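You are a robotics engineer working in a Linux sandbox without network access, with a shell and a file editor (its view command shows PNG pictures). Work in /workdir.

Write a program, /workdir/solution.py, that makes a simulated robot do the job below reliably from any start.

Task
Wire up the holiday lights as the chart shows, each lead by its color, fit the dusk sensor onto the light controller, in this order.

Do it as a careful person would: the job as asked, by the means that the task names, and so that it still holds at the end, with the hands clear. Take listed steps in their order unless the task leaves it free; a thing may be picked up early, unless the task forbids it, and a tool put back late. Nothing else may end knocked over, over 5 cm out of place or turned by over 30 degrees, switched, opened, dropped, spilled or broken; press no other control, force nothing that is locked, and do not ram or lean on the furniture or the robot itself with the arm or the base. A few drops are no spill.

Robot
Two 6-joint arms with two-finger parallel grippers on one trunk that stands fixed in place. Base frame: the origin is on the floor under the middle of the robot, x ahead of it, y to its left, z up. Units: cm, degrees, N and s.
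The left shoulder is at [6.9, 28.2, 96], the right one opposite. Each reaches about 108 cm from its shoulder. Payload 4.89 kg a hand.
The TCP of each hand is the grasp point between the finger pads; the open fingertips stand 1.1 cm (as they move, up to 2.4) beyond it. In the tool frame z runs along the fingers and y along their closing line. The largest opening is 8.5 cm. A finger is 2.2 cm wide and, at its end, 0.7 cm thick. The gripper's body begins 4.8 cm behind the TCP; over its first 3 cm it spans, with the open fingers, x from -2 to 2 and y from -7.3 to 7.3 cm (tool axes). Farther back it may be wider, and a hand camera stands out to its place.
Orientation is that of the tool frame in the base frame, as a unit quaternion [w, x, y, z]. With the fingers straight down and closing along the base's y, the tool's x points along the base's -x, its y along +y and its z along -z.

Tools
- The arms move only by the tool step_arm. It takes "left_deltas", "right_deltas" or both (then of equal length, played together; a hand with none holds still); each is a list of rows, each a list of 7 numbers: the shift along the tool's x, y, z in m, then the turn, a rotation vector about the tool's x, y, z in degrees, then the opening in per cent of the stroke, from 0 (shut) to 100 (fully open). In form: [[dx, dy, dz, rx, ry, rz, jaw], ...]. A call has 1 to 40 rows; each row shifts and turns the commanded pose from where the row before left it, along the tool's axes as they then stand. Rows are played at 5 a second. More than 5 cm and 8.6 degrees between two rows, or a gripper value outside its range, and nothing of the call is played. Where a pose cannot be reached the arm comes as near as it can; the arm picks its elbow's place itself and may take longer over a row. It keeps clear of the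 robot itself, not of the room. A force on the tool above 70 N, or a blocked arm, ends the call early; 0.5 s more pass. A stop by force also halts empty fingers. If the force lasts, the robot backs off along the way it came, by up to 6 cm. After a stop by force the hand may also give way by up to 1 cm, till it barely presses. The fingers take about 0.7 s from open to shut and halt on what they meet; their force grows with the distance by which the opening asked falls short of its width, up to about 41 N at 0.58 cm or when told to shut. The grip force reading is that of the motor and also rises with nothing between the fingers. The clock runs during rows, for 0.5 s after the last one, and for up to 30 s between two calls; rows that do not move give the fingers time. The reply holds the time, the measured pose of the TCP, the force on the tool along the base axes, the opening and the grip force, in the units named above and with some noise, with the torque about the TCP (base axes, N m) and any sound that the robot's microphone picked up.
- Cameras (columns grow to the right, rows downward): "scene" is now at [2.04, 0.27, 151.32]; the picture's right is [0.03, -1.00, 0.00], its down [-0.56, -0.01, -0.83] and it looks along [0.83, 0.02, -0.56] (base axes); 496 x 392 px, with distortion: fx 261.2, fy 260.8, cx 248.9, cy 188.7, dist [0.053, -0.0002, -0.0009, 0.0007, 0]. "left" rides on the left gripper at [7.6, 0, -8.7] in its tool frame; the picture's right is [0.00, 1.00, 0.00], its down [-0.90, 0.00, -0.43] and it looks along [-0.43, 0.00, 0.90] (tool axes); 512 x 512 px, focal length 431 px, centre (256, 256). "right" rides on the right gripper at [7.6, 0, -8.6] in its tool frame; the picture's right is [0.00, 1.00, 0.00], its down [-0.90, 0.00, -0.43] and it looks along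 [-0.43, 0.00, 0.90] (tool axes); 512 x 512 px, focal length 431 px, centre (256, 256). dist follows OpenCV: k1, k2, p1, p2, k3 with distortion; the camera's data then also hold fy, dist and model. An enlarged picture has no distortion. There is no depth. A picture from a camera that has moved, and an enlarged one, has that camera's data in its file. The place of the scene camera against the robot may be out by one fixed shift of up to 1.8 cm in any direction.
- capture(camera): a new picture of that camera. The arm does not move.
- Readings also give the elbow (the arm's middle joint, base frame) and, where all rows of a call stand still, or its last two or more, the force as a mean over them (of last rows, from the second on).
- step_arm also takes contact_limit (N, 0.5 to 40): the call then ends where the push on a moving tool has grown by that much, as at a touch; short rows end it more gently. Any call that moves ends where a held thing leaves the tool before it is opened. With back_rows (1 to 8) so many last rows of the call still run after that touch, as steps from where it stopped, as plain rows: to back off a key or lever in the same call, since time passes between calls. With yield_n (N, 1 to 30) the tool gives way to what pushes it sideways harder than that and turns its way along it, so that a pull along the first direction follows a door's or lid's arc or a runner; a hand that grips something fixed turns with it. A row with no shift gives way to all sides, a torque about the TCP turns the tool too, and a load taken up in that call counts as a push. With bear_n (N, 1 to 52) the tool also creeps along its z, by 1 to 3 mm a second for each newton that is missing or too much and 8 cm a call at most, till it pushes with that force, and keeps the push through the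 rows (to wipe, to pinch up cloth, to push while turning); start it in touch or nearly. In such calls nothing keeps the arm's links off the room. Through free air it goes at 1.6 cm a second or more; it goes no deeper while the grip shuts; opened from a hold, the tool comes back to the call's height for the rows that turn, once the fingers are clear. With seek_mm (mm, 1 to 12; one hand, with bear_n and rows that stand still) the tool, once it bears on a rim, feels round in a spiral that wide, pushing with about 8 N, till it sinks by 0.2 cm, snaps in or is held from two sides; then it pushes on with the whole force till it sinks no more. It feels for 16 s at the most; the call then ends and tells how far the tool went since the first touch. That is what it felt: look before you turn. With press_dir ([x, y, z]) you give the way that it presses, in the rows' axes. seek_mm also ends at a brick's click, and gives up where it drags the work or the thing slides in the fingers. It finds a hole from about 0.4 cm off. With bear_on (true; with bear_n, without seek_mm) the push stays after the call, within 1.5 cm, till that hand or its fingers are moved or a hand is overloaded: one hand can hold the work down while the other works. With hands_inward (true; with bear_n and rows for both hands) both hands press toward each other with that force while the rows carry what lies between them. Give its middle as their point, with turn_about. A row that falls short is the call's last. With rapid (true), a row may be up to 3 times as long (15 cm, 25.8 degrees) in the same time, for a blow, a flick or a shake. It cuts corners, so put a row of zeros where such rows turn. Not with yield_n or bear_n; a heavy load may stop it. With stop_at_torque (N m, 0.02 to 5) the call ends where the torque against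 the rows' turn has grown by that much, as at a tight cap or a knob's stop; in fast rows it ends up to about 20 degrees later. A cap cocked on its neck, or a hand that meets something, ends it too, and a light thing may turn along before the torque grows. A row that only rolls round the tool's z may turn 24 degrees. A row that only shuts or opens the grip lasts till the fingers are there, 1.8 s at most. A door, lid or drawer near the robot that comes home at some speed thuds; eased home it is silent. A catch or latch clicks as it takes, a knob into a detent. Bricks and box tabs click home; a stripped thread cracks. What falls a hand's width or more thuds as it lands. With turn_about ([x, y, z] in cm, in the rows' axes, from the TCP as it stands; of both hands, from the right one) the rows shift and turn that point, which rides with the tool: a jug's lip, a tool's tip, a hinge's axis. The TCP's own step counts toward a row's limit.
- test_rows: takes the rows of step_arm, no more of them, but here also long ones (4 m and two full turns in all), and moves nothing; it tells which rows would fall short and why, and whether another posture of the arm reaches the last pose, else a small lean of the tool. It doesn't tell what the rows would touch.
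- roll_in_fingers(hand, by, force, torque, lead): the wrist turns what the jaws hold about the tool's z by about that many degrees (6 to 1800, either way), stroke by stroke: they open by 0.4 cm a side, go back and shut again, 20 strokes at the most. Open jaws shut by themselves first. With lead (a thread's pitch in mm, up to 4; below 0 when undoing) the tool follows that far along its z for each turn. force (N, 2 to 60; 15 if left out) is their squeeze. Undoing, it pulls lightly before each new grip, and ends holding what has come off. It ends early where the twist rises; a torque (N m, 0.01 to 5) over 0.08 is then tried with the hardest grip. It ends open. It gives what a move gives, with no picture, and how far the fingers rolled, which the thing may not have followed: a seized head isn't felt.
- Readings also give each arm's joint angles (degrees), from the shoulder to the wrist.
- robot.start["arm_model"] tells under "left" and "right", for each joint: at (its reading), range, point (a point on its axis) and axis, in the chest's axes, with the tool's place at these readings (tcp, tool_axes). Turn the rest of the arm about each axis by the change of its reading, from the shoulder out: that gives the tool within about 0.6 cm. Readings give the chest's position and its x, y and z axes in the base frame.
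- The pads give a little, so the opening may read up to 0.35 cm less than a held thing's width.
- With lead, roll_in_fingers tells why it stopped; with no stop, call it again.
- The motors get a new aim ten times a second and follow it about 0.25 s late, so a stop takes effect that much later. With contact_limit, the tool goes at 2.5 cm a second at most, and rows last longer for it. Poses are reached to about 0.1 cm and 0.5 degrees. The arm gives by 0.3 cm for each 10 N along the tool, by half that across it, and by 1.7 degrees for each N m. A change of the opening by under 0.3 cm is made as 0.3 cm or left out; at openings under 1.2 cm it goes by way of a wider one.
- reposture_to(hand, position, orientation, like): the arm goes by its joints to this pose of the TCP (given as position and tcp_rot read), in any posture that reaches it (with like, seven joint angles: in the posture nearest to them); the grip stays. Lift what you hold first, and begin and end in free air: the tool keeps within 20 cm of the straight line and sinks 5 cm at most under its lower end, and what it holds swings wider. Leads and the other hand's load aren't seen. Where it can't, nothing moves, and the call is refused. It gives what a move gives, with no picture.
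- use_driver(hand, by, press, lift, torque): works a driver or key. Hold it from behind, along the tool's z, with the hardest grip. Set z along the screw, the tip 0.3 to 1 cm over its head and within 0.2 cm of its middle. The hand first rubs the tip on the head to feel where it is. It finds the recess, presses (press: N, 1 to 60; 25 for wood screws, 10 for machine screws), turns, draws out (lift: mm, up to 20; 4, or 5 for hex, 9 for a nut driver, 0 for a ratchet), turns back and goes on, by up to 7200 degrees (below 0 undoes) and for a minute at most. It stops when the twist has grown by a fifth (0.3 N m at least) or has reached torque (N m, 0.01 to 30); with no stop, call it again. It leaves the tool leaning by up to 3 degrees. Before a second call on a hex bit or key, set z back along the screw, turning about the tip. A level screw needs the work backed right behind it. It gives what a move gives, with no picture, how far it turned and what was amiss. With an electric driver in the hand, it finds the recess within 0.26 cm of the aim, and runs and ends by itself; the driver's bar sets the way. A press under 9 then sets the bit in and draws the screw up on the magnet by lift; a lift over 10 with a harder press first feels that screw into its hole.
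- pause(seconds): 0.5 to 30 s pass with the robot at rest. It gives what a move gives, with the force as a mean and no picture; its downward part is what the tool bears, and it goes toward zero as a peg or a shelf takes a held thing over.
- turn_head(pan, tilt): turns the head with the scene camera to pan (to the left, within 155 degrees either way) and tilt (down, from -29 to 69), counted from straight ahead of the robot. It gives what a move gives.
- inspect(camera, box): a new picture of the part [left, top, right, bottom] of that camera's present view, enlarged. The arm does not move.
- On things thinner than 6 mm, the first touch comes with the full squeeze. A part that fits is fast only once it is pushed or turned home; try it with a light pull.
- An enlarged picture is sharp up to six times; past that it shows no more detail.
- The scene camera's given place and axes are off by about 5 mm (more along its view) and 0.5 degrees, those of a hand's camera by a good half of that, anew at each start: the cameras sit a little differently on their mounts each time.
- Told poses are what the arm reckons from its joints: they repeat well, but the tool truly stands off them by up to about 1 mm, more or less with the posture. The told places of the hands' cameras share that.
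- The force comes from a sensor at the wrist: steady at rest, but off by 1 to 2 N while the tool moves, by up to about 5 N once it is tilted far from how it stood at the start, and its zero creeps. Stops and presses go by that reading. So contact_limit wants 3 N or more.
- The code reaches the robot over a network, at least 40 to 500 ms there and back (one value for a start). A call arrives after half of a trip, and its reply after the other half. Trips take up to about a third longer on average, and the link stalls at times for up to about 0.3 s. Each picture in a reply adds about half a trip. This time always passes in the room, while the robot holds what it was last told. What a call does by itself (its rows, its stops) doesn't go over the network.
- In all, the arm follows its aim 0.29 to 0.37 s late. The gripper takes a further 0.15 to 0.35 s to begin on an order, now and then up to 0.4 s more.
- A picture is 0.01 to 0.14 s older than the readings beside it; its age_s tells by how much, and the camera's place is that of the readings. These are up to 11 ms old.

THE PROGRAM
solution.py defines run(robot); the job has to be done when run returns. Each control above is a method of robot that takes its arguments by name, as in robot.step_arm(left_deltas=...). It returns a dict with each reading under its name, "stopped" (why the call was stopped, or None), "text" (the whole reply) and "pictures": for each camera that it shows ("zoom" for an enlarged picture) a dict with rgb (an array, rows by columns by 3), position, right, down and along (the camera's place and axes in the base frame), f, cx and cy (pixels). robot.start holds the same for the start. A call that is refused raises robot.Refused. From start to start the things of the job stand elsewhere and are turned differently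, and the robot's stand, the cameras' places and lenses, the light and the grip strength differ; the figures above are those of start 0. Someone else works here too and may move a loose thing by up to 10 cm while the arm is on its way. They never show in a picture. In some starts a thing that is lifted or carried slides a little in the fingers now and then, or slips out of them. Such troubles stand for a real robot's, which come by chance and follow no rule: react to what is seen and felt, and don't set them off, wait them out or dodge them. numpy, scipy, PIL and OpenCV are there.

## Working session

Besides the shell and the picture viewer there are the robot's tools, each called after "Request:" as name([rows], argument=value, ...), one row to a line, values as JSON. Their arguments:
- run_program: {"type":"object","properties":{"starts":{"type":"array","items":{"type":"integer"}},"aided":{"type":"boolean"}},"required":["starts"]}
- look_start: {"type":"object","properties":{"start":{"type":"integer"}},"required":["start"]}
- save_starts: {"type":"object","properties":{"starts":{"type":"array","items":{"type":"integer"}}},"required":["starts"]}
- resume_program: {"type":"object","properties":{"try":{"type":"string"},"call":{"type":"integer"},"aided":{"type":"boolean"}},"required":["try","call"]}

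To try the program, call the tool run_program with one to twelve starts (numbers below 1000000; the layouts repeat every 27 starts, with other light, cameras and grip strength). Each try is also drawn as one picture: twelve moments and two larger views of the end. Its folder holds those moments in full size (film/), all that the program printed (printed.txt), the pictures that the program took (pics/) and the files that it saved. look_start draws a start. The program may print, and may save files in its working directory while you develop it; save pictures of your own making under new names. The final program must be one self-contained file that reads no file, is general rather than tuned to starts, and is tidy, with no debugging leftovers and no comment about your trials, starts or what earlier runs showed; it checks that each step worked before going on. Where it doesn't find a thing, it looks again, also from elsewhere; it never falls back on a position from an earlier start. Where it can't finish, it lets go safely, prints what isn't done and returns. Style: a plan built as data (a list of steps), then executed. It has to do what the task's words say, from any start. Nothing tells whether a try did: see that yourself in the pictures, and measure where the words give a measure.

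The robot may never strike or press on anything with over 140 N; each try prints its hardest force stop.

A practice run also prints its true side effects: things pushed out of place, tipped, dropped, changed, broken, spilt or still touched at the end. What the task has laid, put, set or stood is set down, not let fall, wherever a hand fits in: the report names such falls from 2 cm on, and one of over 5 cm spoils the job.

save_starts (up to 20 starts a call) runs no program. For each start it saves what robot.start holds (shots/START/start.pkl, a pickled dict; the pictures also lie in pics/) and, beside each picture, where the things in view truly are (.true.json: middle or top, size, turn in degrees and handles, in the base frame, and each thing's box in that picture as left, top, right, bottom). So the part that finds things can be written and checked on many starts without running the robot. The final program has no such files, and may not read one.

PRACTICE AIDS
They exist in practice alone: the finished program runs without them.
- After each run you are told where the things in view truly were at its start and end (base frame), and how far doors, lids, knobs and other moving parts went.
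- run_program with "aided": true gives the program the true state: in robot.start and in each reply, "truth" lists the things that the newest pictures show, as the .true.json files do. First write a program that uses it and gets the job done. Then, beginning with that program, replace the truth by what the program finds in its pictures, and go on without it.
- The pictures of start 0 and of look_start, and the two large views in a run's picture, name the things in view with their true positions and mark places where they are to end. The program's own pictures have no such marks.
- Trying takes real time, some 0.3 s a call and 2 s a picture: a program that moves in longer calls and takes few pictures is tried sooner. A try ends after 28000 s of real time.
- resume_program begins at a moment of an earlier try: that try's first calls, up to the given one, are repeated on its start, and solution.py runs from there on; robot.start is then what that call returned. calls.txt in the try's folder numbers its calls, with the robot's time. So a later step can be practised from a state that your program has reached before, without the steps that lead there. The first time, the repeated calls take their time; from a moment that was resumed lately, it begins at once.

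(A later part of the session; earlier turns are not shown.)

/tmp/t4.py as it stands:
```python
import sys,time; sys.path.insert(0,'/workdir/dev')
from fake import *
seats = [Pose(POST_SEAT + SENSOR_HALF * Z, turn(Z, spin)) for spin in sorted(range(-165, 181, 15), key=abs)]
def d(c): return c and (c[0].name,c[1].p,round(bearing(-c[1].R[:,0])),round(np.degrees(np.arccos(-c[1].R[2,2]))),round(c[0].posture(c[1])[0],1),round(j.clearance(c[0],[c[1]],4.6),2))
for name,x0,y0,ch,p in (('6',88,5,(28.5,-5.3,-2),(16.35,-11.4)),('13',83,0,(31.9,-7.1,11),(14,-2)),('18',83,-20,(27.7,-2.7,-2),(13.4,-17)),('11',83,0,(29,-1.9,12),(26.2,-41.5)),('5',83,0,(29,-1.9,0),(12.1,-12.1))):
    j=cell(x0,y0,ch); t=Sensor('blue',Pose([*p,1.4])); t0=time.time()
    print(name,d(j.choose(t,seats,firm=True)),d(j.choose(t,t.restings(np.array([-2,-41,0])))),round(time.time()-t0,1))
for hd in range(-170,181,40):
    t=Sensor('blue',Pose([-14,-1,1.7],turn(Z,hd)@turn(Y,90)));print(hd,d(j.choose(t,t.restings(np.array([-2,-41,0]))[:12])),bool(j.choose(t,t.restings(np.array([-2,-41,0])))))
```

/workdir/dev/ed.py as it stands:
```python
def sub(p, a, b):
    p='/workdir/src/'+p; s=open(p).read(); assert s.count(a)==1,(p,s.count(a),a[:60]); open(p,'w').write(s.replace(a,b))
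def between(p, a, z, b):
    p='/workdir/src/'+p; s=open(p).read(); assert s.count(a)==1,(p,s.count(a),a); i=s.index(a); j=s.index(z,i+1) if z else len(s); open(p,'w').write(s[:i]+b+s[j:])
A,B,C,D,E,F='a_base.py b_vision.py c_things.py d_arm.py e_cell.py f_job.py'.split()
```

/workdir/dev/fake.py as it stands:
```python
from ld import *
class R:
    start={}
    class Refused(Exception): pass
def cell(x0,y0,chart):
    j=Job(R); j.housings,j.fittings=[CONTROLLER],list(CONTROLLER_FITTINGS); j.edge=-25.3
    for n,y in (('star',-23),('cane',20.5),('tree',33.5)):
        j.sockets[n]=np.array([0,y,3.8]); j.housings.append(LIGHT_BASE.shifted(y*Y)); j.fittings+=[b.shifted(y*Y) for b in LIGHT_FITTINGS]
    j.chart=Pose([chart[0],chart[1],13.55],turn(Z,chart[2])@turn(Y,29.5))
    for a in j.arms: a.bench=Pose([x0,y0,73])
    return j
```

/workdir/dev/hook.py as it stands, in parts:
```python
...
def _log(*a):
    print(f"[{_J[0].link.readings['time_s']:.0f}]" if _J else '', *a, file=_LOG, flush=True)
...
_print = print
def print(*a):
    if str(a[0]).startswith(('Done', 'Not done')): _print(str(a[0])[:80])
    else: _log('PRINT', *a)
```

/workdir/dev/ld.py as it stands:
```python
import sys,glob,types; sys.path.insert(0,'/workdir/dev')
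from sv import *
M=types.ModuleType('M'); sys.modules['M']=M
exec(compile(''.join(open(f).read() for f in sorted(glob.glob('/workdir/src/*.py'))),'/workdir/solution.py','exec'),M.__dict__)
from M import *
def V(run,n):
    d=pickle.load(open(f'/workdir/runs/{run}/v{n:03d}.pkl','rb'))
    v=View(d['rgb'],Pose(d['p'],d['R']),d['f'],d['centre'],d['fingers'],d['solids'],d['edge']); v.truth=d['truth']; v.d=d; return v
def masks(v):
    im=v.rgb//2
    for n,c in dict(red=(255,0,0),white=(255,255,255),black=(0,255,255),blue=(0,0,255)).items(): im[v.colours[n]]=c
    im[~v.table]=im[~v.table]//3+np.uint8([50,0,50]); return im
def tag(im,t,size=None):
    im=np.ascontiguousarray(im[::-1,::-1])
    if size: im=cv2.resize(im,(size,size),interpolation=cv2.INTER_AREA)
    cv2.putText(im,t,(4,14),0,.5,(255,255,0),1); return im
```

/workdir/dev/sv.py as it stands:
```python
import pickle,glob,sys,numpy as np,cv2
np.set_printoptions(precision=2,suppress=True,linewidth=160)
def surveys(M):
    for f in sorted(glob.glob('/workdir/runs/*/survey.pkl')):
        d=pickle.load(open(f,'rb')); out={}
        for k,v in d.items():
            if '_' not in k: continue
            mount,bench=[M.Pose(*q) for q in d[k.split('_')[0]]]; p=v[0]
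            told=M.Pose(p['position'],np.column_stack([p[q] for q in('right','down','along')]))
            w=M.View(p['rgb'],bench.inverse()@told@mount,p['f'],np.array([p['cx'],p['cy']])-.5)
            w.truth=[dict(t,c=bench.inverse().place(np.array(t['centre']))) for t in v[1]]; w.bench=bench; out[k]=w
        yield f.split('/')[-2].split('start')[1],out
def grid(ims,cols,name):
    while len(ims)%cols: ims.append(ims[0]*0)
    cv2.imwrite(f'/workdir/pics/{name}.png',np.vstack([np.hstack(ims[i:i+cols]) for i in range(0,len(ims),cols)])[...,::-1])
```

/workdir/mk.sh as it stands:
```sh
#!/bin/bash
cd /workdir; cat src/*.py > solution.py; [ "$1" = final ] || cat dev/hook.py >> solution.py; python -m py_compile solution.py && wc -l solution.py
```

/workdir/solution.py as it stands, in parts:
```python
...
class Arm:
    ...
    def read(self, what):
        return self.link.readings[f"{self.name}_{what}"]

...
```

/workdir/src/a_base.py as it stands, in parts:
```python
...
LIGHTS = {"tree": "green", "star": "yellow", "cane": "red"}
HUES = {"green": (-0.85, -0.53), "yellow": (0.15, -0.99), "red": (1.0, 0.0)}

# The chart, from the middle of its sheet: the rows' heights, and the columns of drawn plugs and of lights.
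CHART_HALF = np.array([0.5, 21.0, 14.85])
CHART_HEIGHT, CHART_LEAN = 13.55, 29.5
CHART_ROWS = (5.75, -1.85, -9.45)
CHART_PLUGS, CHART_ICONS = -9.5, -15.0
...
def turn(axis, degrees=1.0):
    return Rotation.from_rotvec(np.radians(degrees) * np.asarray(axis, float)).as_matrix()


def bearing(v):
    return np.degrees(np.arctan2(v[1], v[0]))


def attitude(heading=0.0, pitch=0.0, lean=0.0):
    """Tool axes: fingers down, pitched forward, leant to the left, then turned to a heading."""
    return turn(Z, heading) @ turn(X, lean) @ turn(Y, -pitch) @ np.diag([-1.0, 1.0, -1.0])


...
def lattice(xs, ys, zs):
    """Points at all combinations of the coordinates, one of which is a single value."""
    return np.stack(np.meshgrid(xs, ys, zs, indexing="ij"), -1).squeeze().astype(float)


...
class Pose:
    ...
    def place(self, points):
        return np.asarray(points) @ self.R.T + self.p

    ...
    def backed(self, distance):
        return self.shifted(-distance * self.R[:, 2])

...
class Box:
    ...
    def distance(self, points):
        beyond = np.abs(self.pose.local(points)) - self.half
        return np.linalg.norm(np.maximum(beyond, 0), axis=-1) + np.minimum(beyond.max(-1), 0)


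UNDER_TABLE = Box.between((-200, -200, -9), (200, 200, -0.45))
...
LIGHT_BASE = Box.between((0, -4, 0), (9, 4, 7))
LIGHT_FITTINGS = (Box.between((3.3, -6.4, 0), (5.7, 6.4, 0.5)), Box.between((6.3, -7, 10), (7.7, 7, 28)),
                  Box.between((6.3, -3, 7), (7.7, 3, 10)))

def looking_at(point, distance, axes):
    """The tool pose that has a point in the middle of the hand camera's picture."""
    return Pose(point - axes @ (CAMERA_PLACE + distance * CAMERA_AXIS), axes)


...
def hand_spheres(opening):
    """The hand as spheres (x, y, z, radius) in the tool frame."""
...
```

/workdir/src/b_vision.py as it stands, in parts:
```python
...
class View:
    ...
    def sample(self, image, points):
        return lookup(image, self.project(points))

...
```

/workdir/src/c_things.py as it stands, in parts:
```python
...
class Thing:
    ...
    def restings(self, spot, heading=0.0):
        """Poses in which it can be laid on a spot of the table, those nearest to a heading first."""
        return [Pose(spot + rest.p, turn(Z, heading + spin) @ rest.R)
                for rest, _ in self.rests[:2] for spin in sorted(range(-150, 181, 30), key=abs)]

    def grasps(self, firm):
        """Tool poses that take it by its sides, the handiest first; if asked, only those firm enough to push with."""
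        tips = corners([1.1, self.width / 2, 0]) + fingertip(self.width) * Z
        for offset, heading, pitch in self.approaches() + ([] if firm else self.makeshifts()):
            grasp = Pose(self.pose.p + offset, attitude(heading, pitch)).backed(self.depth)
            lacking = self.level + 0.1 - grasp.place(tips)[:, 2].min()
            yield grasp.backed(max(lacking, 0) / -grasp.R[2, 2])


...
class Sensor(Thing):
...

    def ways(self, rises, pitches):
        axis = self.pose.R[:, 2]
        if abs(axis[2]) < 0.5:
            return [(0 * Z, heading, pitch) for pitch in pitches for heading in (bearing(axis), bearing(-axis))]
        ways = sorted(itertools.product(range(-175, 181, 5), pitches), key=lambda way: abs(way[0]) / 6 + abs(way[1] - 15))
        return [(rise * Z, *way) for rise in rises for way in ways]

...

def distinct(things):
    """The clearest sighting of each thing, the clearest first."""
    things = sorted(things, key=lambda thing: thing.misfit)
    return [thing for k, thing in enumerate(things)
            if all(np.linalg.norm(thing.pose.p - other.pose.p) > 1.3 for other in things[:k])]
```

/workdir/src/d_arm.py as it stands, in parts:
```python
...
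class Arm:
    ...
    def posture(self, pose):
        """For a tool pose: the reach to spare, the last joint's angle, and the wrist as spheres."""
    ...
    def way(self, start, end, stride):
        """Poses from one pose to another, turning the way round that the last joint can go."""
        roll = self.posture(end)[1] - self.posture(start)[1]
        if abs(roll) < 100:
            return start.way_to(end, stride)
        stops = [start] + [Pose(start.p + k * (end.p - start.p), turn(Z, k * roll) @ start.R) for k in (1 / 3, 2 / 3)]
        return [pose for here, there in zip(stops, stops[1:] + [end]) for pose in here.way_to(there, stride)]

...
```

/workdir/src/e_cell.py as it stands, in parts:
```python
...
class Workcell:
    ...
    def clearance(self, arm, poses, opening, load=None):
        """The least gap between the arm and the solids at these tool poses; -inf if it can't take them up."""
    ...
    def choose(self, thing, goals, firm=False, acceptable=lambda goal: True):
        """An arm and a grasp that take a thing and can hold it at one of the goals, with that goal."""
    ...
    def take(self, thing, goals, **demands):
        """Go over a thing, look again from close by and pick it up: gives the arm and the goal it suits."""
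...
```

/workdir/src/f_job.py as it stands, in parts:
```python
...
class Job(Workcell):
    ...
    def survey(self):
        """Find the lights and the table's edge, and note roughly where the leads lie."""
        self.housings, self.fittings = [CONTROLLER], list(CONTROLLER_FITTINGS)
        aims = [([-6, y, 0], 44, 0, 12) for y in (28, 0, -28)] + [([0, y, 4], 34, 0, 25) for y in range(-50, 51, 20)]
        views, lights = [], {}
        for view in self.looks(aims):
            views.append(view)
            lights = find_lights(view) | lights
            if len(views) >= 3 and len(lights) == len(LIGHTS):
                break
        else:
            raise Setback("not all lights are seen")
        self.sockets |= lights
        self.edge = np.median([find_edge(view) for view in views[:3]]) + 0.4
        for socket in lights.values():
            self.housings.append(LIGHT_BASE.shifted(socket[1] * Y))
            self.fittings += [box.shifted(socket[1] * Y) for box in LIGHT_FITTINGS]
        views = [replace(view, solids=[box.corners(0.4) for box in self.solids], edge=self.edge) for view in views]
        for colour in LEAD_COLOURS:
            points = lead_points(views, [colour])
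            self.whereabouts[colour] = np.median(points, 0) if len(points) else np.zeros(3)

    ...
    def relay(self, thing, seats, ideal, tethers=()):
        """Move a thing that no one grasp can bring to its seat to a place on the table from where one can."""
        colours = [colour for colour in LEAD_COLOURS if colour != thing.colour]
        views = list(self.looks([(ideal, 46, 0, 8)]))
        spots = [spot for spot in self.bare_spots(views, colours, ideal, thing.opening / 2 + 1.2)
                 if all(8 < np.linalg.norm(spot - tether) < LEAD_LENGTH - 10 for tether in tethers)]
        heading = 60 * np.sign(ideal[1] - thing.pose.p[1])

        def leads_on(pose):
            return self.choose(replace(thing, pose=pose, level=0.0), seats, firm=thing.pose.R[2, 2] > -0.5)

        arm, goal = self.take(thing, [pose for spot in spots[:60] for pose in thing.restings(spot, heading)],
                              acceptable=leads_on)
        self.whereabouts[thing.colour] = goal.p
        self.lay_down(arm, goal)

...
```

```bash
cd /workdir && cat > /tmp/t5.py <<'E'
import sys; sys.path.insert(0,'/workdir/dev')
from fake import *
j=cell(88,5,(28.5,-5.3,-2)); t=Sensor('blue',Pose([16.33,-11.4,1.4]))
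names=['ctrl','starb','caneb','treeb','cflange','post','sfl','sorn','sstem','cfl','corn','cstem','tfl','torn','tstem','chart','table']
W=[(r*Z,h,p) for r in (1.3,) for h in [*range(-180,-150,2),*range(-30,31,2),*range(150,180,2),*range(-150,-30,10),*range(40,150,10)] for p in range(-60,61,2)]; t.approaches=lambda:W
res=[]
for w,g in zip(W,t.grasps(True)):
    for a in j.arms:
        sp,roll,wr=a.posture(g)
        if sp>0.2 and abs(roll)<173:
          DD=[]
          for b in np.linspace(0,7,4):
            gg=g.backed(b); h=hand_spheres(4.6); S=np.vstack([np.column_stack([gg.place(h[:,:3]),h[:,3]]),wr])
            DD.append([b.distance(S[:,:3])-S[:,3] for b in j.solids+[UNDER_TABLE]])
          D=np.min(DD,0)
          res.append((round(D.min(),2),a.name,w[1:],round(sp,1),round(roll),{names[k]:(round(float(D[k].min()),1),int(D[k].argmin())) for k in range(len(D)) if D[k].min()<0.9}))
res.sort(key=lambda r:-r[0])
for r in res[:14]: print(r)
E
python /tmp/t5.py| sed 's/np.float64//g;s/array//g'; cat > /tmp/t7.py <<'E'
import sys; sys.path.insert(0,'/workdir/dev')
from ld import *
ims=[]
for r,n,y0 in (('012_start6',61,-23),('012_start6',17,-23),('012_start0',17,-23),('012_start6',17,20.5),('012_start1',11,27),('012_start23',17,20.5)):
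    v=V(r,n); P=lattice(7.0,y0+np.arange(10,-10,-.1),np.arange(32,5,-.1)).transpose(1,0,2)
    im=v.sample(v.rgb,P).astype(np.uint8).copy()
    for z in range(10,31,5):
        for y in (-7,0,7): cv2.circle(im,(100-10*y,320-10*z),1,(255,0,255),-1)
    ims.append(im)
grid(ims,6,'a')
E
python /tmp/t7.py
```

```text
((-0.77), 'right', (-180, -54), (2.0), 171, {'ctrl': (-0.8, 36), 'starb': (0.7, 29), 'post': (-0.7, 40), 'sorn': (-0.7, 23)})
((-0.77), 'right', (0, 54), (2.0), -9, {'ctrl': (-0.8, 37), 'starb': (0.7, 30), 'cflange': (0.5, 63), 'post': (-0.7, 41), 'sorn': (-0.7, 20)})
((-0.77), 'right', (178, -50), (1.6), 168, {'ctrl': (-0.7, 59), 'post': (-0.5, 16), 'sorn': (-0.8, 23)})
((-0.78), 'right', (-178, -54), (2.2), 172, {'ctrl': (-0.8, 36), 'starb': (0.5, 29), 'post': (-0.5, 40), 'sorn': (-0.7, 23)})
((-0.78), 'right', (2, 54), (2.2), -8, {'ctrl': (-0.8, 37), 'starb': (0.5, 30), 'cflange': (0.5, 63), 'post': (-0.5, 41), 'sorn': (-0.7, 20)})
((-0.78), 'right', (4, 54), (2.4), -6, {'ctrl': (-0.8, 37), 'starb': (0.3, 30), 'cflange': (0.5, 63), 'post': (-0.4, 27), 'sorn': (-0.8, 28)})
((-0.81), 'right', (174, -48), (0.9), 164, {'ctrl': (-0.8, 59), 'post': (-0.2, 16), 'sorn': (-0.8, 27)})
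((-0.82), 'right', (178, -54), (1.7), 169, {'ctrl': (-0.8, 36), 'post': (-0.8, 40), 'sorn': (-0.7, 23)})
((-0.83), 'right', (-178, -52), (2.1), 172, {'ctrl': (-0.5, 36), 'starb': (0.6, 29), 'post': (-0.4, 40), 'sorn': (-0.8, 31)})
((-0.83), 'right', (2, 52), (2.1), -8, {'ctrl': (-0.5, 37), 'starb': (0.6, 30), 'post': (-0.4, 41), 'sorn': (-0.8, 28)})
((-0.84), 'right', (176, -48), (1.2), 166, {'ctrl': (-0.8, 59), 'post': (-0.2, 16), 'sorn': (-0.8, 31)})
((-0.86), 'right', (-180, -52), (1.9), 170, {'ctrl': (-0.5, 36), 'starb': (0.8, 29), 'post': (-0.5, 40), 'sorn': (-0.9, 23)})
((-0.86), 'right', (0, 52), (1.9), -10, {'ctrl': (-0.5, 63), 'starb': (0.8, 30), 'post': (-0.5, 41), 'sorn': (-0.9, 20)})
((-0.88), 'right', (170, -48), (0.3), 161, {'ctrl': (-0.8, 59), 'post': (-0.1, 48), 'sorn': (-0.9, 31)})
```

View /workdir/pics/a.png

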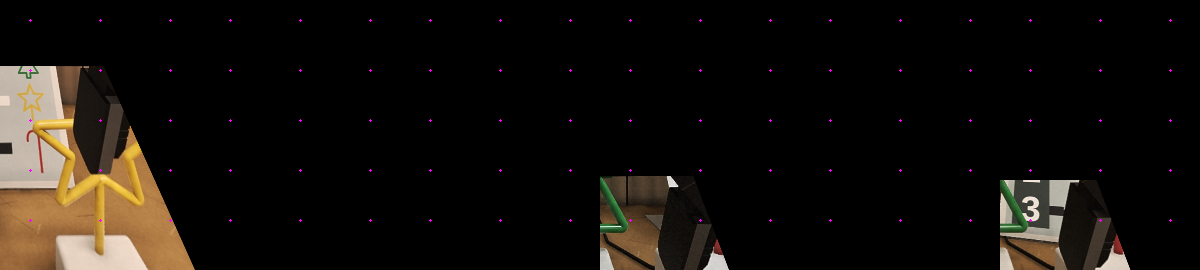

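```bash
cd /workdir/dev && python - <<'EOF'
from ed import *
between(A,"LIGHT_FITTINGS =","def looking_at",'''LIGHT_FLANGE = Box.between((3.3, -6.4, 0), (5.7, 6.4, 0.5))


def ornament(light):
    return [Box.between((6.45, -half, low), (7.55, half, high)) for half, low, high in ORNAMENTS[light]]


''')
sub(A,'''"red": (1.0, 0.0)}
''','''"red": (1.0, 0.0)}

# Their wire figures, as upright slabs: half the width, the foot and the top of each.
ORNAMENTS = {"tree": [(1.0, 7, 9), (6.5, 8.5, 28)], "cane": [(3.0, 7, 10), (7.0, 10, 28)],
             "star": [(0.8, 7, 12), (4.4, 11.2, 13), (4.0, 13, 16.5), (7.0, 16.5, 26)]}
''')
sub(F,"for box in LIGHT_FITTINGS]","for box in [LIGHT_FLANGE, *ornament(light)]]")
sub(F,"        for socket in lights.values():","        for light, socket in lights.items():")
EOF
sed -i 's/for b in LIGHT_FITTINGS/for b in [LIGHT_FLANGE,*ornament(n)]/' fake.py; cd ..; sed -i "s/^names=.*/names='ctrl starb caneb treeb cflange post sfl sstem s1 s2 s3 cfl c1 c2 tfl t1 t2 chart table'.split()/" /tmp/t5.py; python /tmp/t5.py| sed 's/np.float64//g;s/array//g' | head -8
```

```text
((0.49), 'right', (178, -40), (0.4), 167, {'ctrl': (0.7, 59), 's1': (0.6, 29), 's3': (0.5, 31)})
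((0.33), 'right', (178, -42), (0.7), 167, {'ctrl': (0.3, 59), 'post': (0.8, 40), 's1': (0.6, 31)})
((0.3), 'right', (174, -42), (0.3), 163, {'ctrl': (0.3, 59), 'post': (0.8, 59)})
((0.3), 'right', (176, -42), (0.5), 165, {'ctrl': (0.3, 59), 'post': (0.8, 40), 's1': (0.9, 31)})
((0.25), 'right', (-180, -42), (0.9), 169, {'ctrl': (0.4, 59), 'post': (0.8, 40), 's1': (0.2, 29), 's2': (0.7, 31), 's3': (0.8, 41)})
((0.25), 'right', (-180, -40), (0.6), 168, {'ctrl': (0.8, 59), 's1': (0.2, 29), 's2': (0.7, 31), 's3': (0.5, 41)})
((0.16), 'right', (-180, -38), (0.3), 168, {'s1': (0.3, 29), 's2': (0.7, 31), 's3': (0.2, 31)})
((0.13), 'right', (-180, -44), (1.2), 169, {'ctrl': (0.1, 59), 'post': (0.5, 40), 's1': (0.2, 29), 's2': (0.7, 31)})
```

```bash
cd /workdir && cat > /tmp/t8.py <<'E'
import sys; sys.path.insert(0,'/workdir/dev')
from fake import *
from scipy.optimize import minimize
j=cell(88,5,(28.5,-5.3,-2)); a=j.arms[1]; P=np.array([16.33,-11.4,2.7])
def pose(v,lean,off):
    R=attitude(v[0],v[1])@turn(Z,np.clip(v[2],-lean,lean))
    return Pose(P+np.clip(v[3]/10,-off,off)*R[:,1],R).backed(1.3)
def score(v,lean,off,hov):
    g=pose(v,lean,off); ps=[g.backed(b) for b in np.linspace(0,hov,8)]
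    sp=min(a.posture(p)[0] for p in ps)
    if sp<0: return -5+sp
    return min(max(j.clearance(a,ps,4.6+2*abs(np.clip(v[3]/10,-off,off))),-5),sp*2)
for lean,off,hov in itertools.product((0,15,25),(0,1.5),(7,3.5)):
    rs=[minimize(lambda v:-score(v,lean,off,hov),x,method='Nelder-Mead',options=dict(initial_simplex=np.array(x)+np.vstack([np.zeros(4),4*np.eye(4)]),maxfev=250)) for x in ([-2,42,0,0],[176,42,0,0],[-2,42,10,5],[-2,42,-10,5],[176,42,10,-5],[176,42,-10,-5])]
    r=min(rs,key=lambda r:r.fun); print(lean,off,hov,round(-r.fun,2),r.x.round(1))
E
python /tmp/t8.py
```

```text
0 0 7 -0.06 [ 2.  38.8  3.5 -1. ]
0 0 3.5 0.23 [ 3.4 39.6  3.1 -0.9]
0 1.5 7 0.17 [ 9.5 40.  -9.8 16.2]
0 1.5 3.5 0.42 [ 9.9 35.9 -7.5 15. ]
15 0 7 0.3 [-0.4 41.6 -6.7 -7.7]
15 0 3.5 0.65 [ 0.6 38.1 -7.2  6.6]
15 1.5 7 0.29 [-1.6 41.9 -7.2 -1.9]
15 1.5 3.5 0.65 [ 0.6 38.1 -7.1  0. ]
25 0 7 0.71 [176.9 -40.3   8.3   6.2]
25 0 3.5 0.65 [ 0.6 38.1 -7.2  6.6]
25 1.5 7 0.29 [-1.6 41.9 -7.2 -1.9]
25 1.5 3.5 0.65 [ 0.6 38.1 -7.1  0. ]
```

```bash
cd /workdir/dev && python - <<'EOF'
from ed import *
sub(C,'''        for offset, heading, pitch in self.approaches() + ([] if firm else self.makeshifts()):
            grasp = Pose(self.pose.p + offset, attitude(heading, pitch)).backed(self.depth)''','''        for offset, *angles in self.approaches() + ([] if firm else self.makeshifts()):
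            grasp = Pose(self.pose.p + offset, attitude(*angles)).backed(self.depth)''')
between(C,"    def ways(self, rises","def distinct",'''    def ways(self, rise, pitches, leans=(0,), step=10):
        axis = self.pose.R[:, 2]
        if abs(axis[2]) < 0.5:
            return [(0 * Z, heading, pitch) for pitch in pitches for heading in (bearing(axis), bearing(-axis))]
        ways = itertools.product([rise * Z], range(-180, 180, step), pitches, leans)
        return sorted(ways, key=lambda way: abs(way[1]) / 6 + abs(way[2] - 15))

    def approaches(self):
        return self.ways(0.2, (15, 25, 5, 33, -15, -25))

    def makeshifts(self):
        steep = [sign * pitch for pitch in range(20, 47, 2) for sign in (1, -1)]
        return self.ways(0.7, range(-42, 43, 7)) + self.ways(1.3, steep, (0, 6, -6), step=3)


''')
between(F,"        def leads_on(pose):","        self.whereabouts[thing.colour]",'''        goals = [pose for spot in spots[:60] for pose in thing.restings(spot, heading)]

        def leads_on(firm):
            return lambda pose: self.choose(replace(thing, pose=pose, level=0.0), seats, firm)

        at_once = bool(self.choose(thing, goals, acceptable=leads_on(True)))
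        arm, goal = self.take(thing, goals, acceptable=leads_on(at_once))
''')
sub(F,"thing.pose.p[1])\n\n        goals","thing.pose.p[1])\n        goals")
EOF
cd ..; ./mk.sh; python /tmp/t4.py | sed 's/np.float64//g;s/array//g' | head -5
```

```text
1392 solution.py
6 None ('right', ([ 15.51, -11.37,   3.69]), 166, 40, (0.5), (0.71)) 2.1
13 None ('right', ([13.53, -2.  ,  3.31]), 0, 21, (0.8), (0.48)) 0.5
18 ('right', ([ 13.21, -16.48,   2.78]), 110, 25, (4.4), (0.72)) ('right', ([ 13.21, -16.48,   2.78]), 110, 25, (4.4), (0.72)) 0.6
11 ('right', ([ 25.49, -41.5 ,   2.69]), 0, 33, (1.4), (0.84)) ('right', ([ 25.49, -41.5 ,   2.69]), 0, 33, (1.4), (0.84)) 0.4
5 ('right', ([ 11.84, -11.88,   2.86]), -40, 15, (1.6), (0.75)) ('right', ([ 11.84, -11.88,   2.86]), -40, 15, (1.6), (0.75)) 0.4
```

Request:
run_program(starts=[6,13,18,23,2,3], aided=true)

```text
start 6: the program crashed; ended at 0 s after 0 calls; force stops 0; side effects: none; picture: runs/015_start6/film.png
truly, at the start (base frame, cm): red lead middle [72.3, 5.1, 73.3]; red plug middle [83.6, 13.1, 73.7], turned -101.0 degrees; red plug middle [79.8, -6.6, 73.7], turned -101.0 degrees; white lead middle [61.4, 26.3, 72.4]; white plug middle [67.7, 38.6, 73.7], turned -74.0 degrees; white plug middle [73.2, 19.4, 73.7], turned -74.0 degrees; black lead middle [69.8, -22.3, 73.3]; black plug middle [81.9, -15.7, 73.7], turned -108.0 degrees; black plug middle [75.9, -34.7, 73.7], turned -108.0 degrees; light controller middle [93.0, 5.0, 77.2], turned -90.0 degrees
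truly, at the end (base frame, cm): red lead middle [72.3, 5.1, 73.3]; red plug middle [83.6, 13.1, 73.7], turned -101.0 degrees; red plug middle [79.8, -6.6, 73.7], turned -101.0 degrees; white lead middle [61.4, 26.3, 72.4]; white plug middle [67.7, 38.6, 73.7], turned -74.0 degrees; white plug middle [73.2, 19.4, 73.7], turned -74.0 degrees; black lead middle [69.8, -22.3, 73.3]; black plug middle [81.9, -15.7, 73.7], turned -108.0 degrees; black plug middle [75.9, -34.7, 73.7], turned -108.0 degrees; light controller middle [93.0, 5.0, 77.2], turned -90.0 degrees
Traceback (most recent call last):
  File "solution.py", line 1322, in run
    undone = execute(job, PREPARATION) or execute(job, plan_from_chart(job))
             ~~~~~~~^^^^^^^^^^^^^^^^^^
  File "solution.py", line 1387, in execute
    return _ex(job, [wrapped(s) for s in plan])
  File "solution.py", line 1309, in execute
    step.action(job, *step.arguments)
    ~~~~~~~~~~~^^^^^^^^^^^^^^^^^^^^^^
  File "solution.py", line 1385, in f
    _log('STEP', step.title, f'cpu{_tm.process_time():.0f}'); return step.action(*a)
    ~~~~^^^^^^^^^^^^^^^^^^^^^^^^^^^^^^^^^^^^^^^^^^^^^^^^^^^^
  File "solution.py", line 1334, in _log
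    print(f"[{_J[0].link.readings['time_s']:.0f}]" if _J else '', *a, file=_LOG, flush=True)
    ~~~~~^^^^^^^^^^^^^^^^^^^^^^^^^^^^^^^^^^^^^^^^^^^^^^^^^^^^^^^^^^^^^^^^^^^^^^^^^^^^^^^^^^^
TypeError: print() got an unexpected keyword argument 'file'

start 13: the program crashed; ended at 0 s after 0 calls; force stops 0; side effects: none; picture: runs/015_start13/film.png
truly, at the start (base frame, cm): red lead middle [66.5, 8.8, 73.3]; red plug middle [73.1, 21.0, 73.7], turned -75.0 degrees; red plug middle [78.4, 1.7, 73.7], turned -74.0 degrees; white lead middle [58.0, 17.1, 72.9]; white plug middle [67.8, 26.7, 73.7], turned -92.0 degrees; white plug middle [67.1, 6.7, 73.7], turned -92.0 degrees; black lead middle [73.9, -29.3, 73.3]; black plug middle [77.4, -15.9, 73.7], turned -61.0 degrees; black plug middle [87.1, -33.4, 73.7], turned -61.0 degrees; light controller middle [88.0, 0.0, 77.2], turned -90.0 degrees
truly, at the end (base frame, cm): red lead middle [66.5, 8.8, 73.3]; red plug middle [73.1, 21.0, 73.7], turned -75.0 degrees; red plug middle [78.4, 1.7, 73.7], turned -74.0 degrees; white lead middle [58.0, 17.1, 72.9]; white plug middle [67.8, 26.7, 73.7], turned -92.0 degrees; white plug middle [67.1, 6.7, 73.7], turned -92.0 degrees; black lead middle [73.9, -29.3, 73.3]; black plug middle [77.4, -15.9, 73.7], turned -61.0 degrees; black plug middle [87.1, -33.4, 73.7], turned -61.0 degrees; light controller middle [88.0, 0.0, 77.2], turned -90.0 degrees
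Traceback (most recent call last):
  File "solution.py", line 1322, in run
    undone = execute(job, PREPARATION) or execute(job, plan_from_chart(job))
             ~~~~~~~^^^^^^^^^^^^^^^^^^
  File "solution.py", line 1387, in execute
    return _ex(job, [wrapped(s) for s in plan])
  File "solution.py", line 1309, in execute
    step.action(job, *step.arguments)
    ~~~~~~~~~~~^^^^^^^^^^^^^^^^^^^^^^
  File "solution.py", line 1385, in f
    _log('STEP', step.title, f'cpu{_tm.process_time():.0f}'); return step.action(*a)
    ~~~~^^^^^^^^^^^^^^^^^^^^^^^^^^^^^^^^^^^^^^^^^^^^^^^^^^^^
  File "solution.py", line 1334, in _log
    print(f"[{_J[0].link.readings['time_s']:.0f}]" if _J else '', *a, file=_LOG, flush=True)
    ~~~~~^^^^^^^^^^^^^^^^^^^^^^^^^^^^^^^^^^^^^^^^^^^^^^^^^^^^^^^^^^^^^^^^^^^^^^^^^^^^^^^^^^^
TypeError: print() got an unexpected keyword argument 'file'

start 18: the program crashed; ended at 0 s after 0 calls; force stops 0; side effects: none; picture: runs/015_start18/film.png
truly, at the start (base frame, cm): red lead middle [67.7, -21.1, 73.3]; red plug middle [77.6, -11.4, 73.7], turned -92.0 degrees; red plug middle [76.9, -31.4, 73.7], turned -92.0 degrees; white lead middle [68.8, 11.6, 73.3]; white plug middle [78.0, 22.0, 73.7], turned -88.0 degrees; white plug middle [78.8, 2.0, 73.7], turned -88.0 degrees; black lead middle [72.2, -47.3, 73.3]; black plug middle [80.0, -35.8, 73.7], turned -81.0 degrees; black plug middle [83.3, -55.6, 73.7], turned -80.0 degrees; light controller middle [88.0, -20.0, 77.2], turned -90.0 degrees
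truly, at the end (base frame, cm): red lead middle [67.7, -21.1, 73.3]; red plug middle [77.6, -11.4, 73.7], turned -92.0 degrees; red plug middle [76.9, -31.4, 73.7], turned -92.0 degrees; white lead middle [68.8, 11.6, 73.3]; white plug middle [78.0, 22.0, 73.7], turned -88.0 degrees; white plug middle [78.8, 2.0, 73.7], turned -88.0 degrees; black lead middle [72.2, -47.3, 73.3]; black plug middle [80.0, -35.8, 73.7], turned -81.0 degrees; black plug middle [83.3, -55.6, 73.7], turned -80.0 degrees; light controller middle [88.0, -20.0, 77.2], turned -90.0 degrees
Traceback (most recent call last):
  File "solution.py", line 1322, in run
    undone = execute(job, PREPARATION) or execute(job, plan_from_chart(job))
             ~~~~~~~^^^^^^^^^^^^^^^^^^
  File "solution.py", line 1387, in execute
    return _ex(job, [wrapped(s) for s in plan])
  File "solution.py", line 1309, in execute
    step.action(job, *step.arguments)
    ~~~~~~~~~~~^^^^^^^^^^^^^^^^^^^^^^
  File "solution.py", line 1385, in f
    _log('STEP', step.title, f'cpu{_tm.process_time():.0f}'); return step.action(*a)
    ~~~~^^^^^^^^^^^^^^^^^^^^^^^^^^^^^^^^^^^^^^^^^^^^^^^^^^^^
  File "solution.py", line 1334, in _log
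    print(f"[{_J[0].link.readings['time_s']:.0f}]" if _J else '', *a, file=_LOG, flush=True)
    ~~~~~^^^^^^^^^^^^^^^^^^^^^^^^^^^^^^^^^^^^^^^^^^^^^^^^^^^^^^^^^^^^^^^^^^^^^^^^^^^^^^^^^^^
TypeError: print() got an unexpected keyword argument 'file'

start 23: the program crashed; ended at 0 s after 0 calls; force stops 0; side effects: none; picture: runs/015_start23/film.png
truly, at the start (base frame, cm): red lead middle [63.5, 9.1, 73.3]; red plug middle [76.9, 12.4, 73.7], turned -123.0 degrees; red plug middle [66.1, -4.4, 73.7], turned -123.0 degrees; white lead middle [58.0, 17.3, 73.1]; white plug middle [68.6, 26.2, 73.7], turned -96.0 degrees; white plug middle [66.4, 6.3, 73.7], turned -97.0 degrees; black lead middle [60.4, -12.0, 73.2]; black plug middle [73.5, -7.3, 73.7], turned -117.0 degrees; black plug middle [64.5, -25.2, 73.7], turned -117.0 degrees; light controller middle [88.0, 0.0, 77.2], turned -90.0 degrees; dusk sensor middle [82.1, -31.7, 74.4], turned 127.0 degrees
truly, at the end (base frame, cm): red lead middle [63.5, 9.1, 73.3]; red plug middle [76.9, 12.4, 73.7], turned -123.0 degrees; red plug middle [66.1, -4.4, 73.7], turned -123.0 degrees; white lead middle [58.0, 17.3, 73.1]; white plug middle [68.6, 26.2, 73.7], turned -96.0 degrees; white plug middle [66.4, 6.3, 73.7], turned -97.0 degrees; black lead middle [60.4, -12.0, 73.2]; black plug middle [73.5, -7.3, 73.7], turned -117.0 degrees; black plug middle [64.5, -25.2, 73.7], turned -117.0 degrees; light controller middle [88.0, 0.0, 77.2], turned -90.0 degrees; dusk sensor middle [82.1, -31.7, 74.4], turned 127.0 degrees
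Traceback (most recent call last):
  File "solution.py", line 1322, in run
    undone = execute(job, PREPARATION) or execute(job, plan_from_chart(job))
             ~~~~~~~^^^^^^^^^^^^^^^^^^
  File "solution.py", line 1387, in execute
    return _ex(job, [wrapped(s) for s in plan])
  File "solution.py", line 1309, in execute
    step.action(job, *step.arguments)
    ~~~~~~~~~~~^^^^^^^^^^^^^^^^^^^^^^
  File "solution.py", line 1385, in f
    _log('STEP', step.title, f'cpu{_tm.process_time():.0f}'); return step.action(*a)
    ~~~~^^^^^^^^^^^^^^^^^^^^^^^^^^^^^^^^^^^^^^^^^^^^^^^^^^^^
  File "solution.py", line 1334, in _log
    print(f"[{_J[0].link.readings['time_s']:.0f}]" if _J else '', *a, file=_LOG, flush=True)
    ~~~~~^^^^^^^^^^^^^^^^^^^^^^^^^^^^^^^^^^^^^^^^^^^^^^^^^^^^^^^^^^^^^^^^^^^^^^^^^^^^^^^^^^^
TypeError: print() got an unexpected keyword argument 'file'

start 2: the program crashed; ended at 0 s after 0 calls; force stops 0; side effects: none; picture: runs/015_start2/film.png
truly, at the start (base frame, cm): red lead middle [66.8, -3.1, 73.3]; red plug middle [76.3, 7.0, 73.7], turned -90.0 degrees; red plug middle [76.4, -13.0, 73.7], turned -90.0 degrees; white lead middle [58.8, 20.1, 73.0]; white plug middle [63.2, 33.1, 73.7], turned -65.0 degrees; white plug middle [71.6, 15.0, 73.7], turned -65.0 degrees; black lead middle [65.3, -25.8, 73.3]; black plug middle [77.3, -19.0, 73.7], turned -107.0 degrees; black plug middle [71.6, -38.2, 73.7], turned -107.0 degrees; light controller middle [88.0, 0.0, 77.2], turned -90.0 degrees; dusk sensor middle [91.0, -34.5, 74.4], turned 161.0 degrees
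truly, at the end (base frame, cm): red lead middle [66.8, -3.1, 73.3]; red plug middle [76.3, 7.0, 73.7], turned -90.0 degrees; red plug middle [76.4, -13.0, 73.7], turned -90.0 degrees; white lead middle [58.8, 20.1, 73.0]; white plug middle [63.2, 33.1, 73.7], turned -65.0 degrees; white plug middle [71.6, 15.0, 73.7], turned -65.0 degrees; black lead middle [65.3, -25.8, 73.3]; black plug middle [77.3, -19.0, 73.7], turned -107.0 degrees; black plug middle [71.6, -38.2, 73.7], turned -107.0 degrees; light controller middle [88.0, 0.0, 77.2], turned -90.0 degrees; dusk sensor middle [91.0, -34.5, 74.4], turned 161.0 degrees
Traceback (most recent call last):
  File "solution.py", line 1322, in run
    undone = execute(job, PREPARATION) or execute(job, plan_from_chart(job))
             ~~~~~~~^^^^^^^^^^^^^^^^^^
  File "solution.py", line 1387, in execute
    return _ex(job, [wrapped(s) for s in plan])
  File "solution.py", line 1309, in execute
    step.action(job, *step.arguments)
    ~~~~~~~~~~~^^^^^^^^^^^^^^^^^^^^^^
  File "solution.py", line 1385, in f
    _log('STEP', step.title, f'cpu{_tm.process_time():.0f}'); return step.action(*a)
    ~~~~^^^^^^^^^^^^^^^^^^^^^^^^^^^^^^^^^^^^^^^^^^^^^^^^^^^^
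  File "solution.py", line 1334, in _log
    print(f"[{_J[0].link.readings['time_s']:.0f}]" if _J else '', *a, file=_LOG, flush=True)
    ~~~~~^^^^^^^^^^^^^^^^^^^^^^^^^^^^^^^^^^^^^^^^^^^^^^^^^^^^^^^^^^^^^^^^^^^^^^^^^^^^^^^^^^^
TypeError: print() got an unexpected keyword argument 'file'

start 3: the program crashed; ended at 0 s after 0 calls; force stops 0; side effects: none; picture: runs/015_start3/film.png
truly, at the start (base frame, cm): red lead middle [63.2, -1.3, 73.3]; red plug middle [73.7, 6.1, 73.7], turned -97.0 degrees; red plug middle [71.2, -13.8, 73.7], turned -97.0 degrees; white lead middle [65.1, 27.1, 73.3]; white plug middle [77.6, 33.1, 73.7], turned -111.0 degrees; white plug middle [70.5, 14.3, 73.7], turned -111.0 degrees; black lead middle [57.6, -26.0, 72.7]; black plug middle [62.8, -13.2, 73.7], turned -69.0 degrees; black plug middle [70.1, -31.9, 73.7], turned -69.0 degrees; light controller middle [88.0, 0.0, 77.2], turned -90.0 degrees; dusk sensor middle [77.6, -23.9, 74.4], turned 126.0 degrees
truly, at the end (base frame, cm): red lead middle [63.2, -1.3, 73.3]; red plug middle [73.7, 6.1, 73.7], turned -97.0 degrees; red plug middle [71.2, -13.8, 73.7], turned -97.0 degrees; white lead middle [65.1, 27.1, 73.3]; white plug middle [77.6, 33.1, 73.7], turned -111.0 degrees; white plug middle [70.5, 14.3, 73.7], turned -111.0 degrees; black lead middle [57.6, -26.0, 72.7]; black plug middle [62.8, -13.2, 73.7], turned -69.0 degrees; black plug middle [70.1, -31.9, 73.7], turned -69.0 degrees; light controller middle [88.0, 0.0, 77.2], turned -90.0 degrees; dusk sensor middle [77.6, -23.9, 74.4], turned 126.0 degrees
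Traceback (most recent call last):
  File "solution.py", line 1322, in run
    undone = execute(job, PREPARATION) or execute(job, plan_from_chart(job))
             ~~~~~~~^^^^^^^^^^^^^^^^^^
  File "solution.py", line 1387, in execute
    return _ex(job, [wrapped(s) for s in plan])
  File "solution.py", line 1309, in execute
    step.action(job, *step.arguments)
    ~~~~~~~~~~~^^^^^^^^^^^^^^^^^^^^^^
  File "solution.py", line 1385, in f
    _log('STEP', step.title, f'cpu{_tm.process_time():.0f}'); return step.action(*a)
    ~~~~^^^^^^^^^^^^^^^^^^^^^^^^^^^^^^^^^^^^^^^^^^^^^^^^^^^^
  File "solution.py", line 1334, in _log
    print(f"[{_J[0].link.readings['time_s']:.0f}]" if _J else '', *a, file=_LOG, flush=True)
    ~~~~~^^^^^^^^^^^^^^^^^^^^^^^^^^^^^^^^^^^^^^^^^^^^^^^^^^^^^^^^^^^^^^^^^^^^^^^^^^^^^^^^^^^
TypeError: print() got an unexpected keyword argument 'file'
```

```bash
cd /workdir && python - <<'E'
s=open('dev/hook.py').read()
s=s.replace("""    print(f"[{_J""","""    _print(f"[{_J""")
s+='''_run = run
def run(robot):
    try: _run(robot)
    except Exception as e:
        import traceback; _log('CRASH', traceback.format_exc()); _print('CRASH', repr(e)[:100])
'''
open('dev/hook.py','w').write(s)
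E
cat > dev/smoke.py <<'E'
import runpy,pickle,os,ast,builtins
os.chdir('/tmp')
src=open('/workdir/solution.py').read(); T=ast.parse(src)
st={n.id for n in ast.walk(T) if isinstance(n,ast.Name) and not isinstance(n.ctx,ast.Load)}|{n.name for n in ast.walk(T) if isinstance(n,(ast.FunctionDef,ast.ClassDef,ast.ExceptHandler))}|{n.arg for n in ast.walk(T) if isinstance(n,ast.arg)}|{(n.asname or n.name) for n in ast.walk(T) if isinstance(n,ast.alias)}
ld={n.id for n in ast.walk(T) if isinstance(n,ast.Name) and isinstance(n.ctx,ast.Load)}; at={n.attr for n in ast.walk(T) if isinstance(n,ast.Attribute)}
print('undefined',ld-st-set(dir(builtins)),'unused',{n for n in st-ld-at if n and n[0]!='_'})
class R:
    start=pickle.load(open('/workdir/shots/6/start.pkl','rb'))
    class Refused(Exception): pass
    def __getattr__(s,n): return lambda **k: dict(R.start,stopped=None)
runpy.run_path('/workdir/solution.py')['run'](R())
E
cat > mk.sh <<'E'
#!/bin/bash
cd /workdir; cat src/*.py > solution.py; [ "$1" = final ] || cat dev/hook.py >> solution.py; wc -l solution.py; python dev/smoke.py | tail -n 3
E
./mk.sh
```

```text
1397 solution.py
undefined set() unused set()
Not done: calibrate the left hand; calibrate the right hand; survey the bench; m
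```

Request:
run_program(starts=[6,13,18,23,2,3], aided=true)

```text
start 6: the program ran to its end; ended at 1010 s after 330 calls; force stops 0; side effects: hl sensor tipped; picture: runs/016_start6/film.png
truly, at the start (base frame, cm): red lead middle [72.3, 5.1, 73.3]; red plug middle [83.6, 13.1, 73.7], turned -101.0 degrees; red plug middle [79.8, -6.6, 73.7], turned -101.0 degrees; white lead middle [61.4, 26.3, 72.4]; white plug middle [67.7, 38.6, 73.7], turned -74.0 degrees; white plug middle [73.2, 19.4, 73.7], turned -74.0 degrees; black lead middle [69.8, -22.3, 73.3]; black plug middle [81.9, -15.7, 73.7], turned -108.0 degrees; black plug middle [75.9, -34.7, 73.7], turned -108.0 degrees; light controller middle [93.0, 5.0, 77.2], turned -90.0 degrees
truly, at the end (base frame, cm): red lead middle [78.7, 24.7, 75.2]; red plug middle [86.6, 11.0, 76.8], turned -91.0 degrees; white lead middle [81.2, -9.7, 74.7]; white plug middle [86.6, -18.0, 76.8], turned -90.0 degrees; white plug middle [86.6, 4.9, 76.8], turned -89.0 degrees; black lead middle [80.0, 14.3, 74.6]; black plug middle [86.5, -1.0, 76.7], turned -91.0 degrees; light controller middle [93.0, 5.0, 77.2], turned -90.0 degrees
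Not done: fit the dusk sensor

start 13: the program ran to its end; ended at 815 s after 344 calls; force stops 0; side effects: none; picture: runs/016_start13/film.png
truly, at the start (base frame, cm): red lead middle [66.5, 8.8, 73.3]; red plug middle [73.1, 21.0, 73.7], turned -75.0 degrees; red plug middle [78.4, 1.7, 73.7], turned -74.0 degrees; white lead middle [58.0, 17.1, 72.9]; white plug middle [67.8, 26.7, 73.7], turned -92.0 degrees; white plug middle [67.1, 6.7, 73.7], turned -92.0 degrees; black lead middle [73.9, -29.3, 73.3]; black plug middle [77.4, -15.9, 73.7], turned -61.0 degrees; black plug middle [87.1, -33.4, 73.7], turned -61.0 degrees; light controller middle [88.0, 0.0, 77.2], turned -90.0 degrees
truly, at the end (base frame, cm): red lead middle [73.7, 19.8, 75.1]; red plug middle [81.6, 33.5, 76.8], turned -90.0 degrees; white lead middle [74.3, -13.9, 74.9]; white plug middle [81.5, -22.9, 76.7], turned -92.0 degrees; white plug middle [81.6, 0.0, 76.8], turned -90.0 degrees; black lead middle [74.3, 8.9, 74.8]; black plug middle [81.6, 20.5, 76.8], turned -90.0 degrees; light controller middle [88.0, 0.0, 77.2], turned -90.0 degrees
Not done: fit the dusk sensor

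start 18: the program ran to its end; ended at 643 s after 278 calls; force stops 0; side effects: none; picture: runs/016_start18/film.png
truly, at the start (base frame, cm): red lead middle [67.7, -21.1, 73.3]; red plug middle [77.6, -11.4, 73.7], turned -92.0 degrees; red plug middle [76.9, -31.4, 73.7], turned -92.0 degrees; white lead middle [68.8, 11.6, 73.3]; white plug middle [78.0, 22.0, 73.7], turned -88.0 degrees; white plug middle [78.8, 2.0, 73.7], turned -88.0 degrees; black lead middle [72.2, -47.3, 73.3]; black plug middle [80.0, -35.8, 73.7], turned -81.0 degrees; black plug middle [83.3, -55.6, 73.7], turned -80.0 degrees; light controller middle [88.0, -20.0, 77.2], turned -90.0 degrees
truly, at the end (base frame, cm): red lead middle [73.7, -0.2, 75.2]; red plug middle [81.6, 13.5, 76.8], turned -90.0 degrees; red plug middle [81.6, -14.0, 76.8], turned -91.0 degrees; white lead middle [76.5, -34.9, 74.7]; white plug middle [81.6, -43.0, 76.8], turned -90.0 degrees; white plug middle [81.6, -20.0, 76.8], turned -89.0 degrees; black lead middle [74.5, -11.0, 74.7]; black plug middle [81.6, -26.0, 76.8], turned -91.0 degrees; black plug middle [81.6, 0.5, 76.8], turned -90.0 degrees; light controller middle [88.0, -20.0, 77.2], turned -90.0 degrees
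Done.

start 23: the program ran to its end; ended at 966 s after 392 calls; force stops 0; side effects: none; picture: runs/016_start23/film.png
truly, at the start (base frame, cm): red lead middle [63.5, 9.1, 73.3]; red plug middle [76.9, 12.4, 73.7], turned -123.0 degrees; red plug middle [66.1, -4.4, 73.7], turned -123.0 degrees; white lead middle [58.0, 17.3, 73.1]; white plug middle [68.6, 26.2, 73.7], turned -96.0 degrees; white plug middle [66.4, 6.3, 73.7], turned -97.0 degrees; black lead middle [60.4, -12.0, 73.2]; black plug middle [73.5, -7.3, 73.7], turned -117.0 degrees; black plug middle [64.5, -25.2, 73.7], turned -117.0 degrees; light controller middle [88.0, 0.0, 77.2], turned -90.0 degrees; dusk sensor middle [82.1, -31.7, 74.4], turned 127.0 degrees
truly, at the end (base frame, cm): red lead middle [73.7, 19.7, 75.1]; red plug middle [81.6, 6.0, 76.8], turned -91.0 degrees; white lead middle [78.2, -7.9, 77.8]; white plug middle [81.5, -23.0, 76.8], turned -92.0 degrees; white plug middle [81.6, -0.1, 76.8], turned -89.0 degrees; black lead middle [74.5, 9.0, 74.7]; black plug middle [81.6, -6.0, 76.8], turned -91.0 degrees; light controller middle [88.0, 0.0, 77.2], turned -90.0 degrees
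Not done: check the wiring; fit the dusk sensor

start 2: the program ran to its end; ended at 597 s after 270 calls; force stops 0; side effects: none; picture: runs/016_start2/film.png
truly, at the start (base frame, cm): red lead middle [66.8, -3.1, 73.3]; red plug middle [76.3, 7.0, 73.7], turned -90.0 degrees; red plug middle [76.4, -13.0, 73.7], turned -90.0 degrees; white lead middle [58.8, 20.1, 73.0]; white plug middle [63.2, 33.1, 73.7], turned -65.0 degrees; white plug middle [71.6, 15.0, 73.7], turned -65.0 degrees; black lead middle [65.3, -25.8, 73.3]; black plug middle [77.3, -19.0, 73.7], turned -107.0 degrees; black plug middle [71.6, -38.2, 73.7], turned -107.0 degrees; light controller middle [88.0, 0.0, 77.2], turned -90.0 degrees; dusk sensor middle [91.0, -34.5, 74.4], turned 161.0 degrees
truly, at the end (base frame, cm): red lead middle [73.7, 19.7, 75.2]; red plug middle [81.6, 33.5, 76.8], turned -90.0 degrees; red plug middle [81.6, 6.0, 76.8], turned -90.0 degrees; white lead middle [76.0, -14.8, 74.8]; white plug middle [81.5, -23.0, 76.9], turned -90.0 degrees; white plug middle [81.6, 0.0, 76.8], turned -89.0 degrees; black lead middle [74.5, 9.1, 74.7]; black plug middle [81.6, -6.0, 76.8], turned -91.0 degrees; black plug middle [81.6, 20.5, 76.8], turned -90.0 degrees; light controller middle [88.0, 0.0, 77.2], turned -90.0 degrees
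Done.

start 3: the program ran to its end; ended at 651 s after 267 calls; force stops 0; side effects: none; picture: runs/016_start3/film.png
truly, at the start (base frame, cm): red lead middle [63.2, -1.3, 73.3]; red plug middle [73.7, 6.1, 73.7], turned -97.0 degrees; red plug middle [71.2, -13.8, 73.7], turned -97.0 degrees; white lead middle [65.1, 27.1, 73.3]; white plug middle [77.6, 33.1, 73.7], turned -111.0 degrees; white plug middle [70.5, 14.3, 73.7], turned -111.0 degrees; black lead middle [57.6, -26.0, 72.7]; black plug middle [62.8, -13.2, 73.7], turned -69.0 degrees; black plug middle [70.1, -31.9, 73.7], turned -69.0 degrees; light controller middle [88.0, 0.0, 77.2], turned -90.0 degrees; dusk sensor middle [77.6, -23.9, 74.4], turned 126.0 degrees
truly, at the end (base frame, cm): red lead middle [73.6, 20.5, 75.2]; red plug middle [81.6, 33.5, 76.8], turned -90.0 degrees; red plug middle [81.6, 6.0, 76.8], turned -91.0 degrees; white lead middle [73.6, -9.6, 76.8]; white plug middle [81.6, -23.0, 76.8], turned -91.0 degrees; white plug middle [81.6, -0.1, 76.8], turned -89.0 degrees; black lead middle [74.4, 9.1, 74.9]; black plug middle [81.6, -6.0, 76.8], turned -91.0 degrees; light controller middle [88.0, 0.0, 77.2], turned -90.0 degrees
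Done.
```

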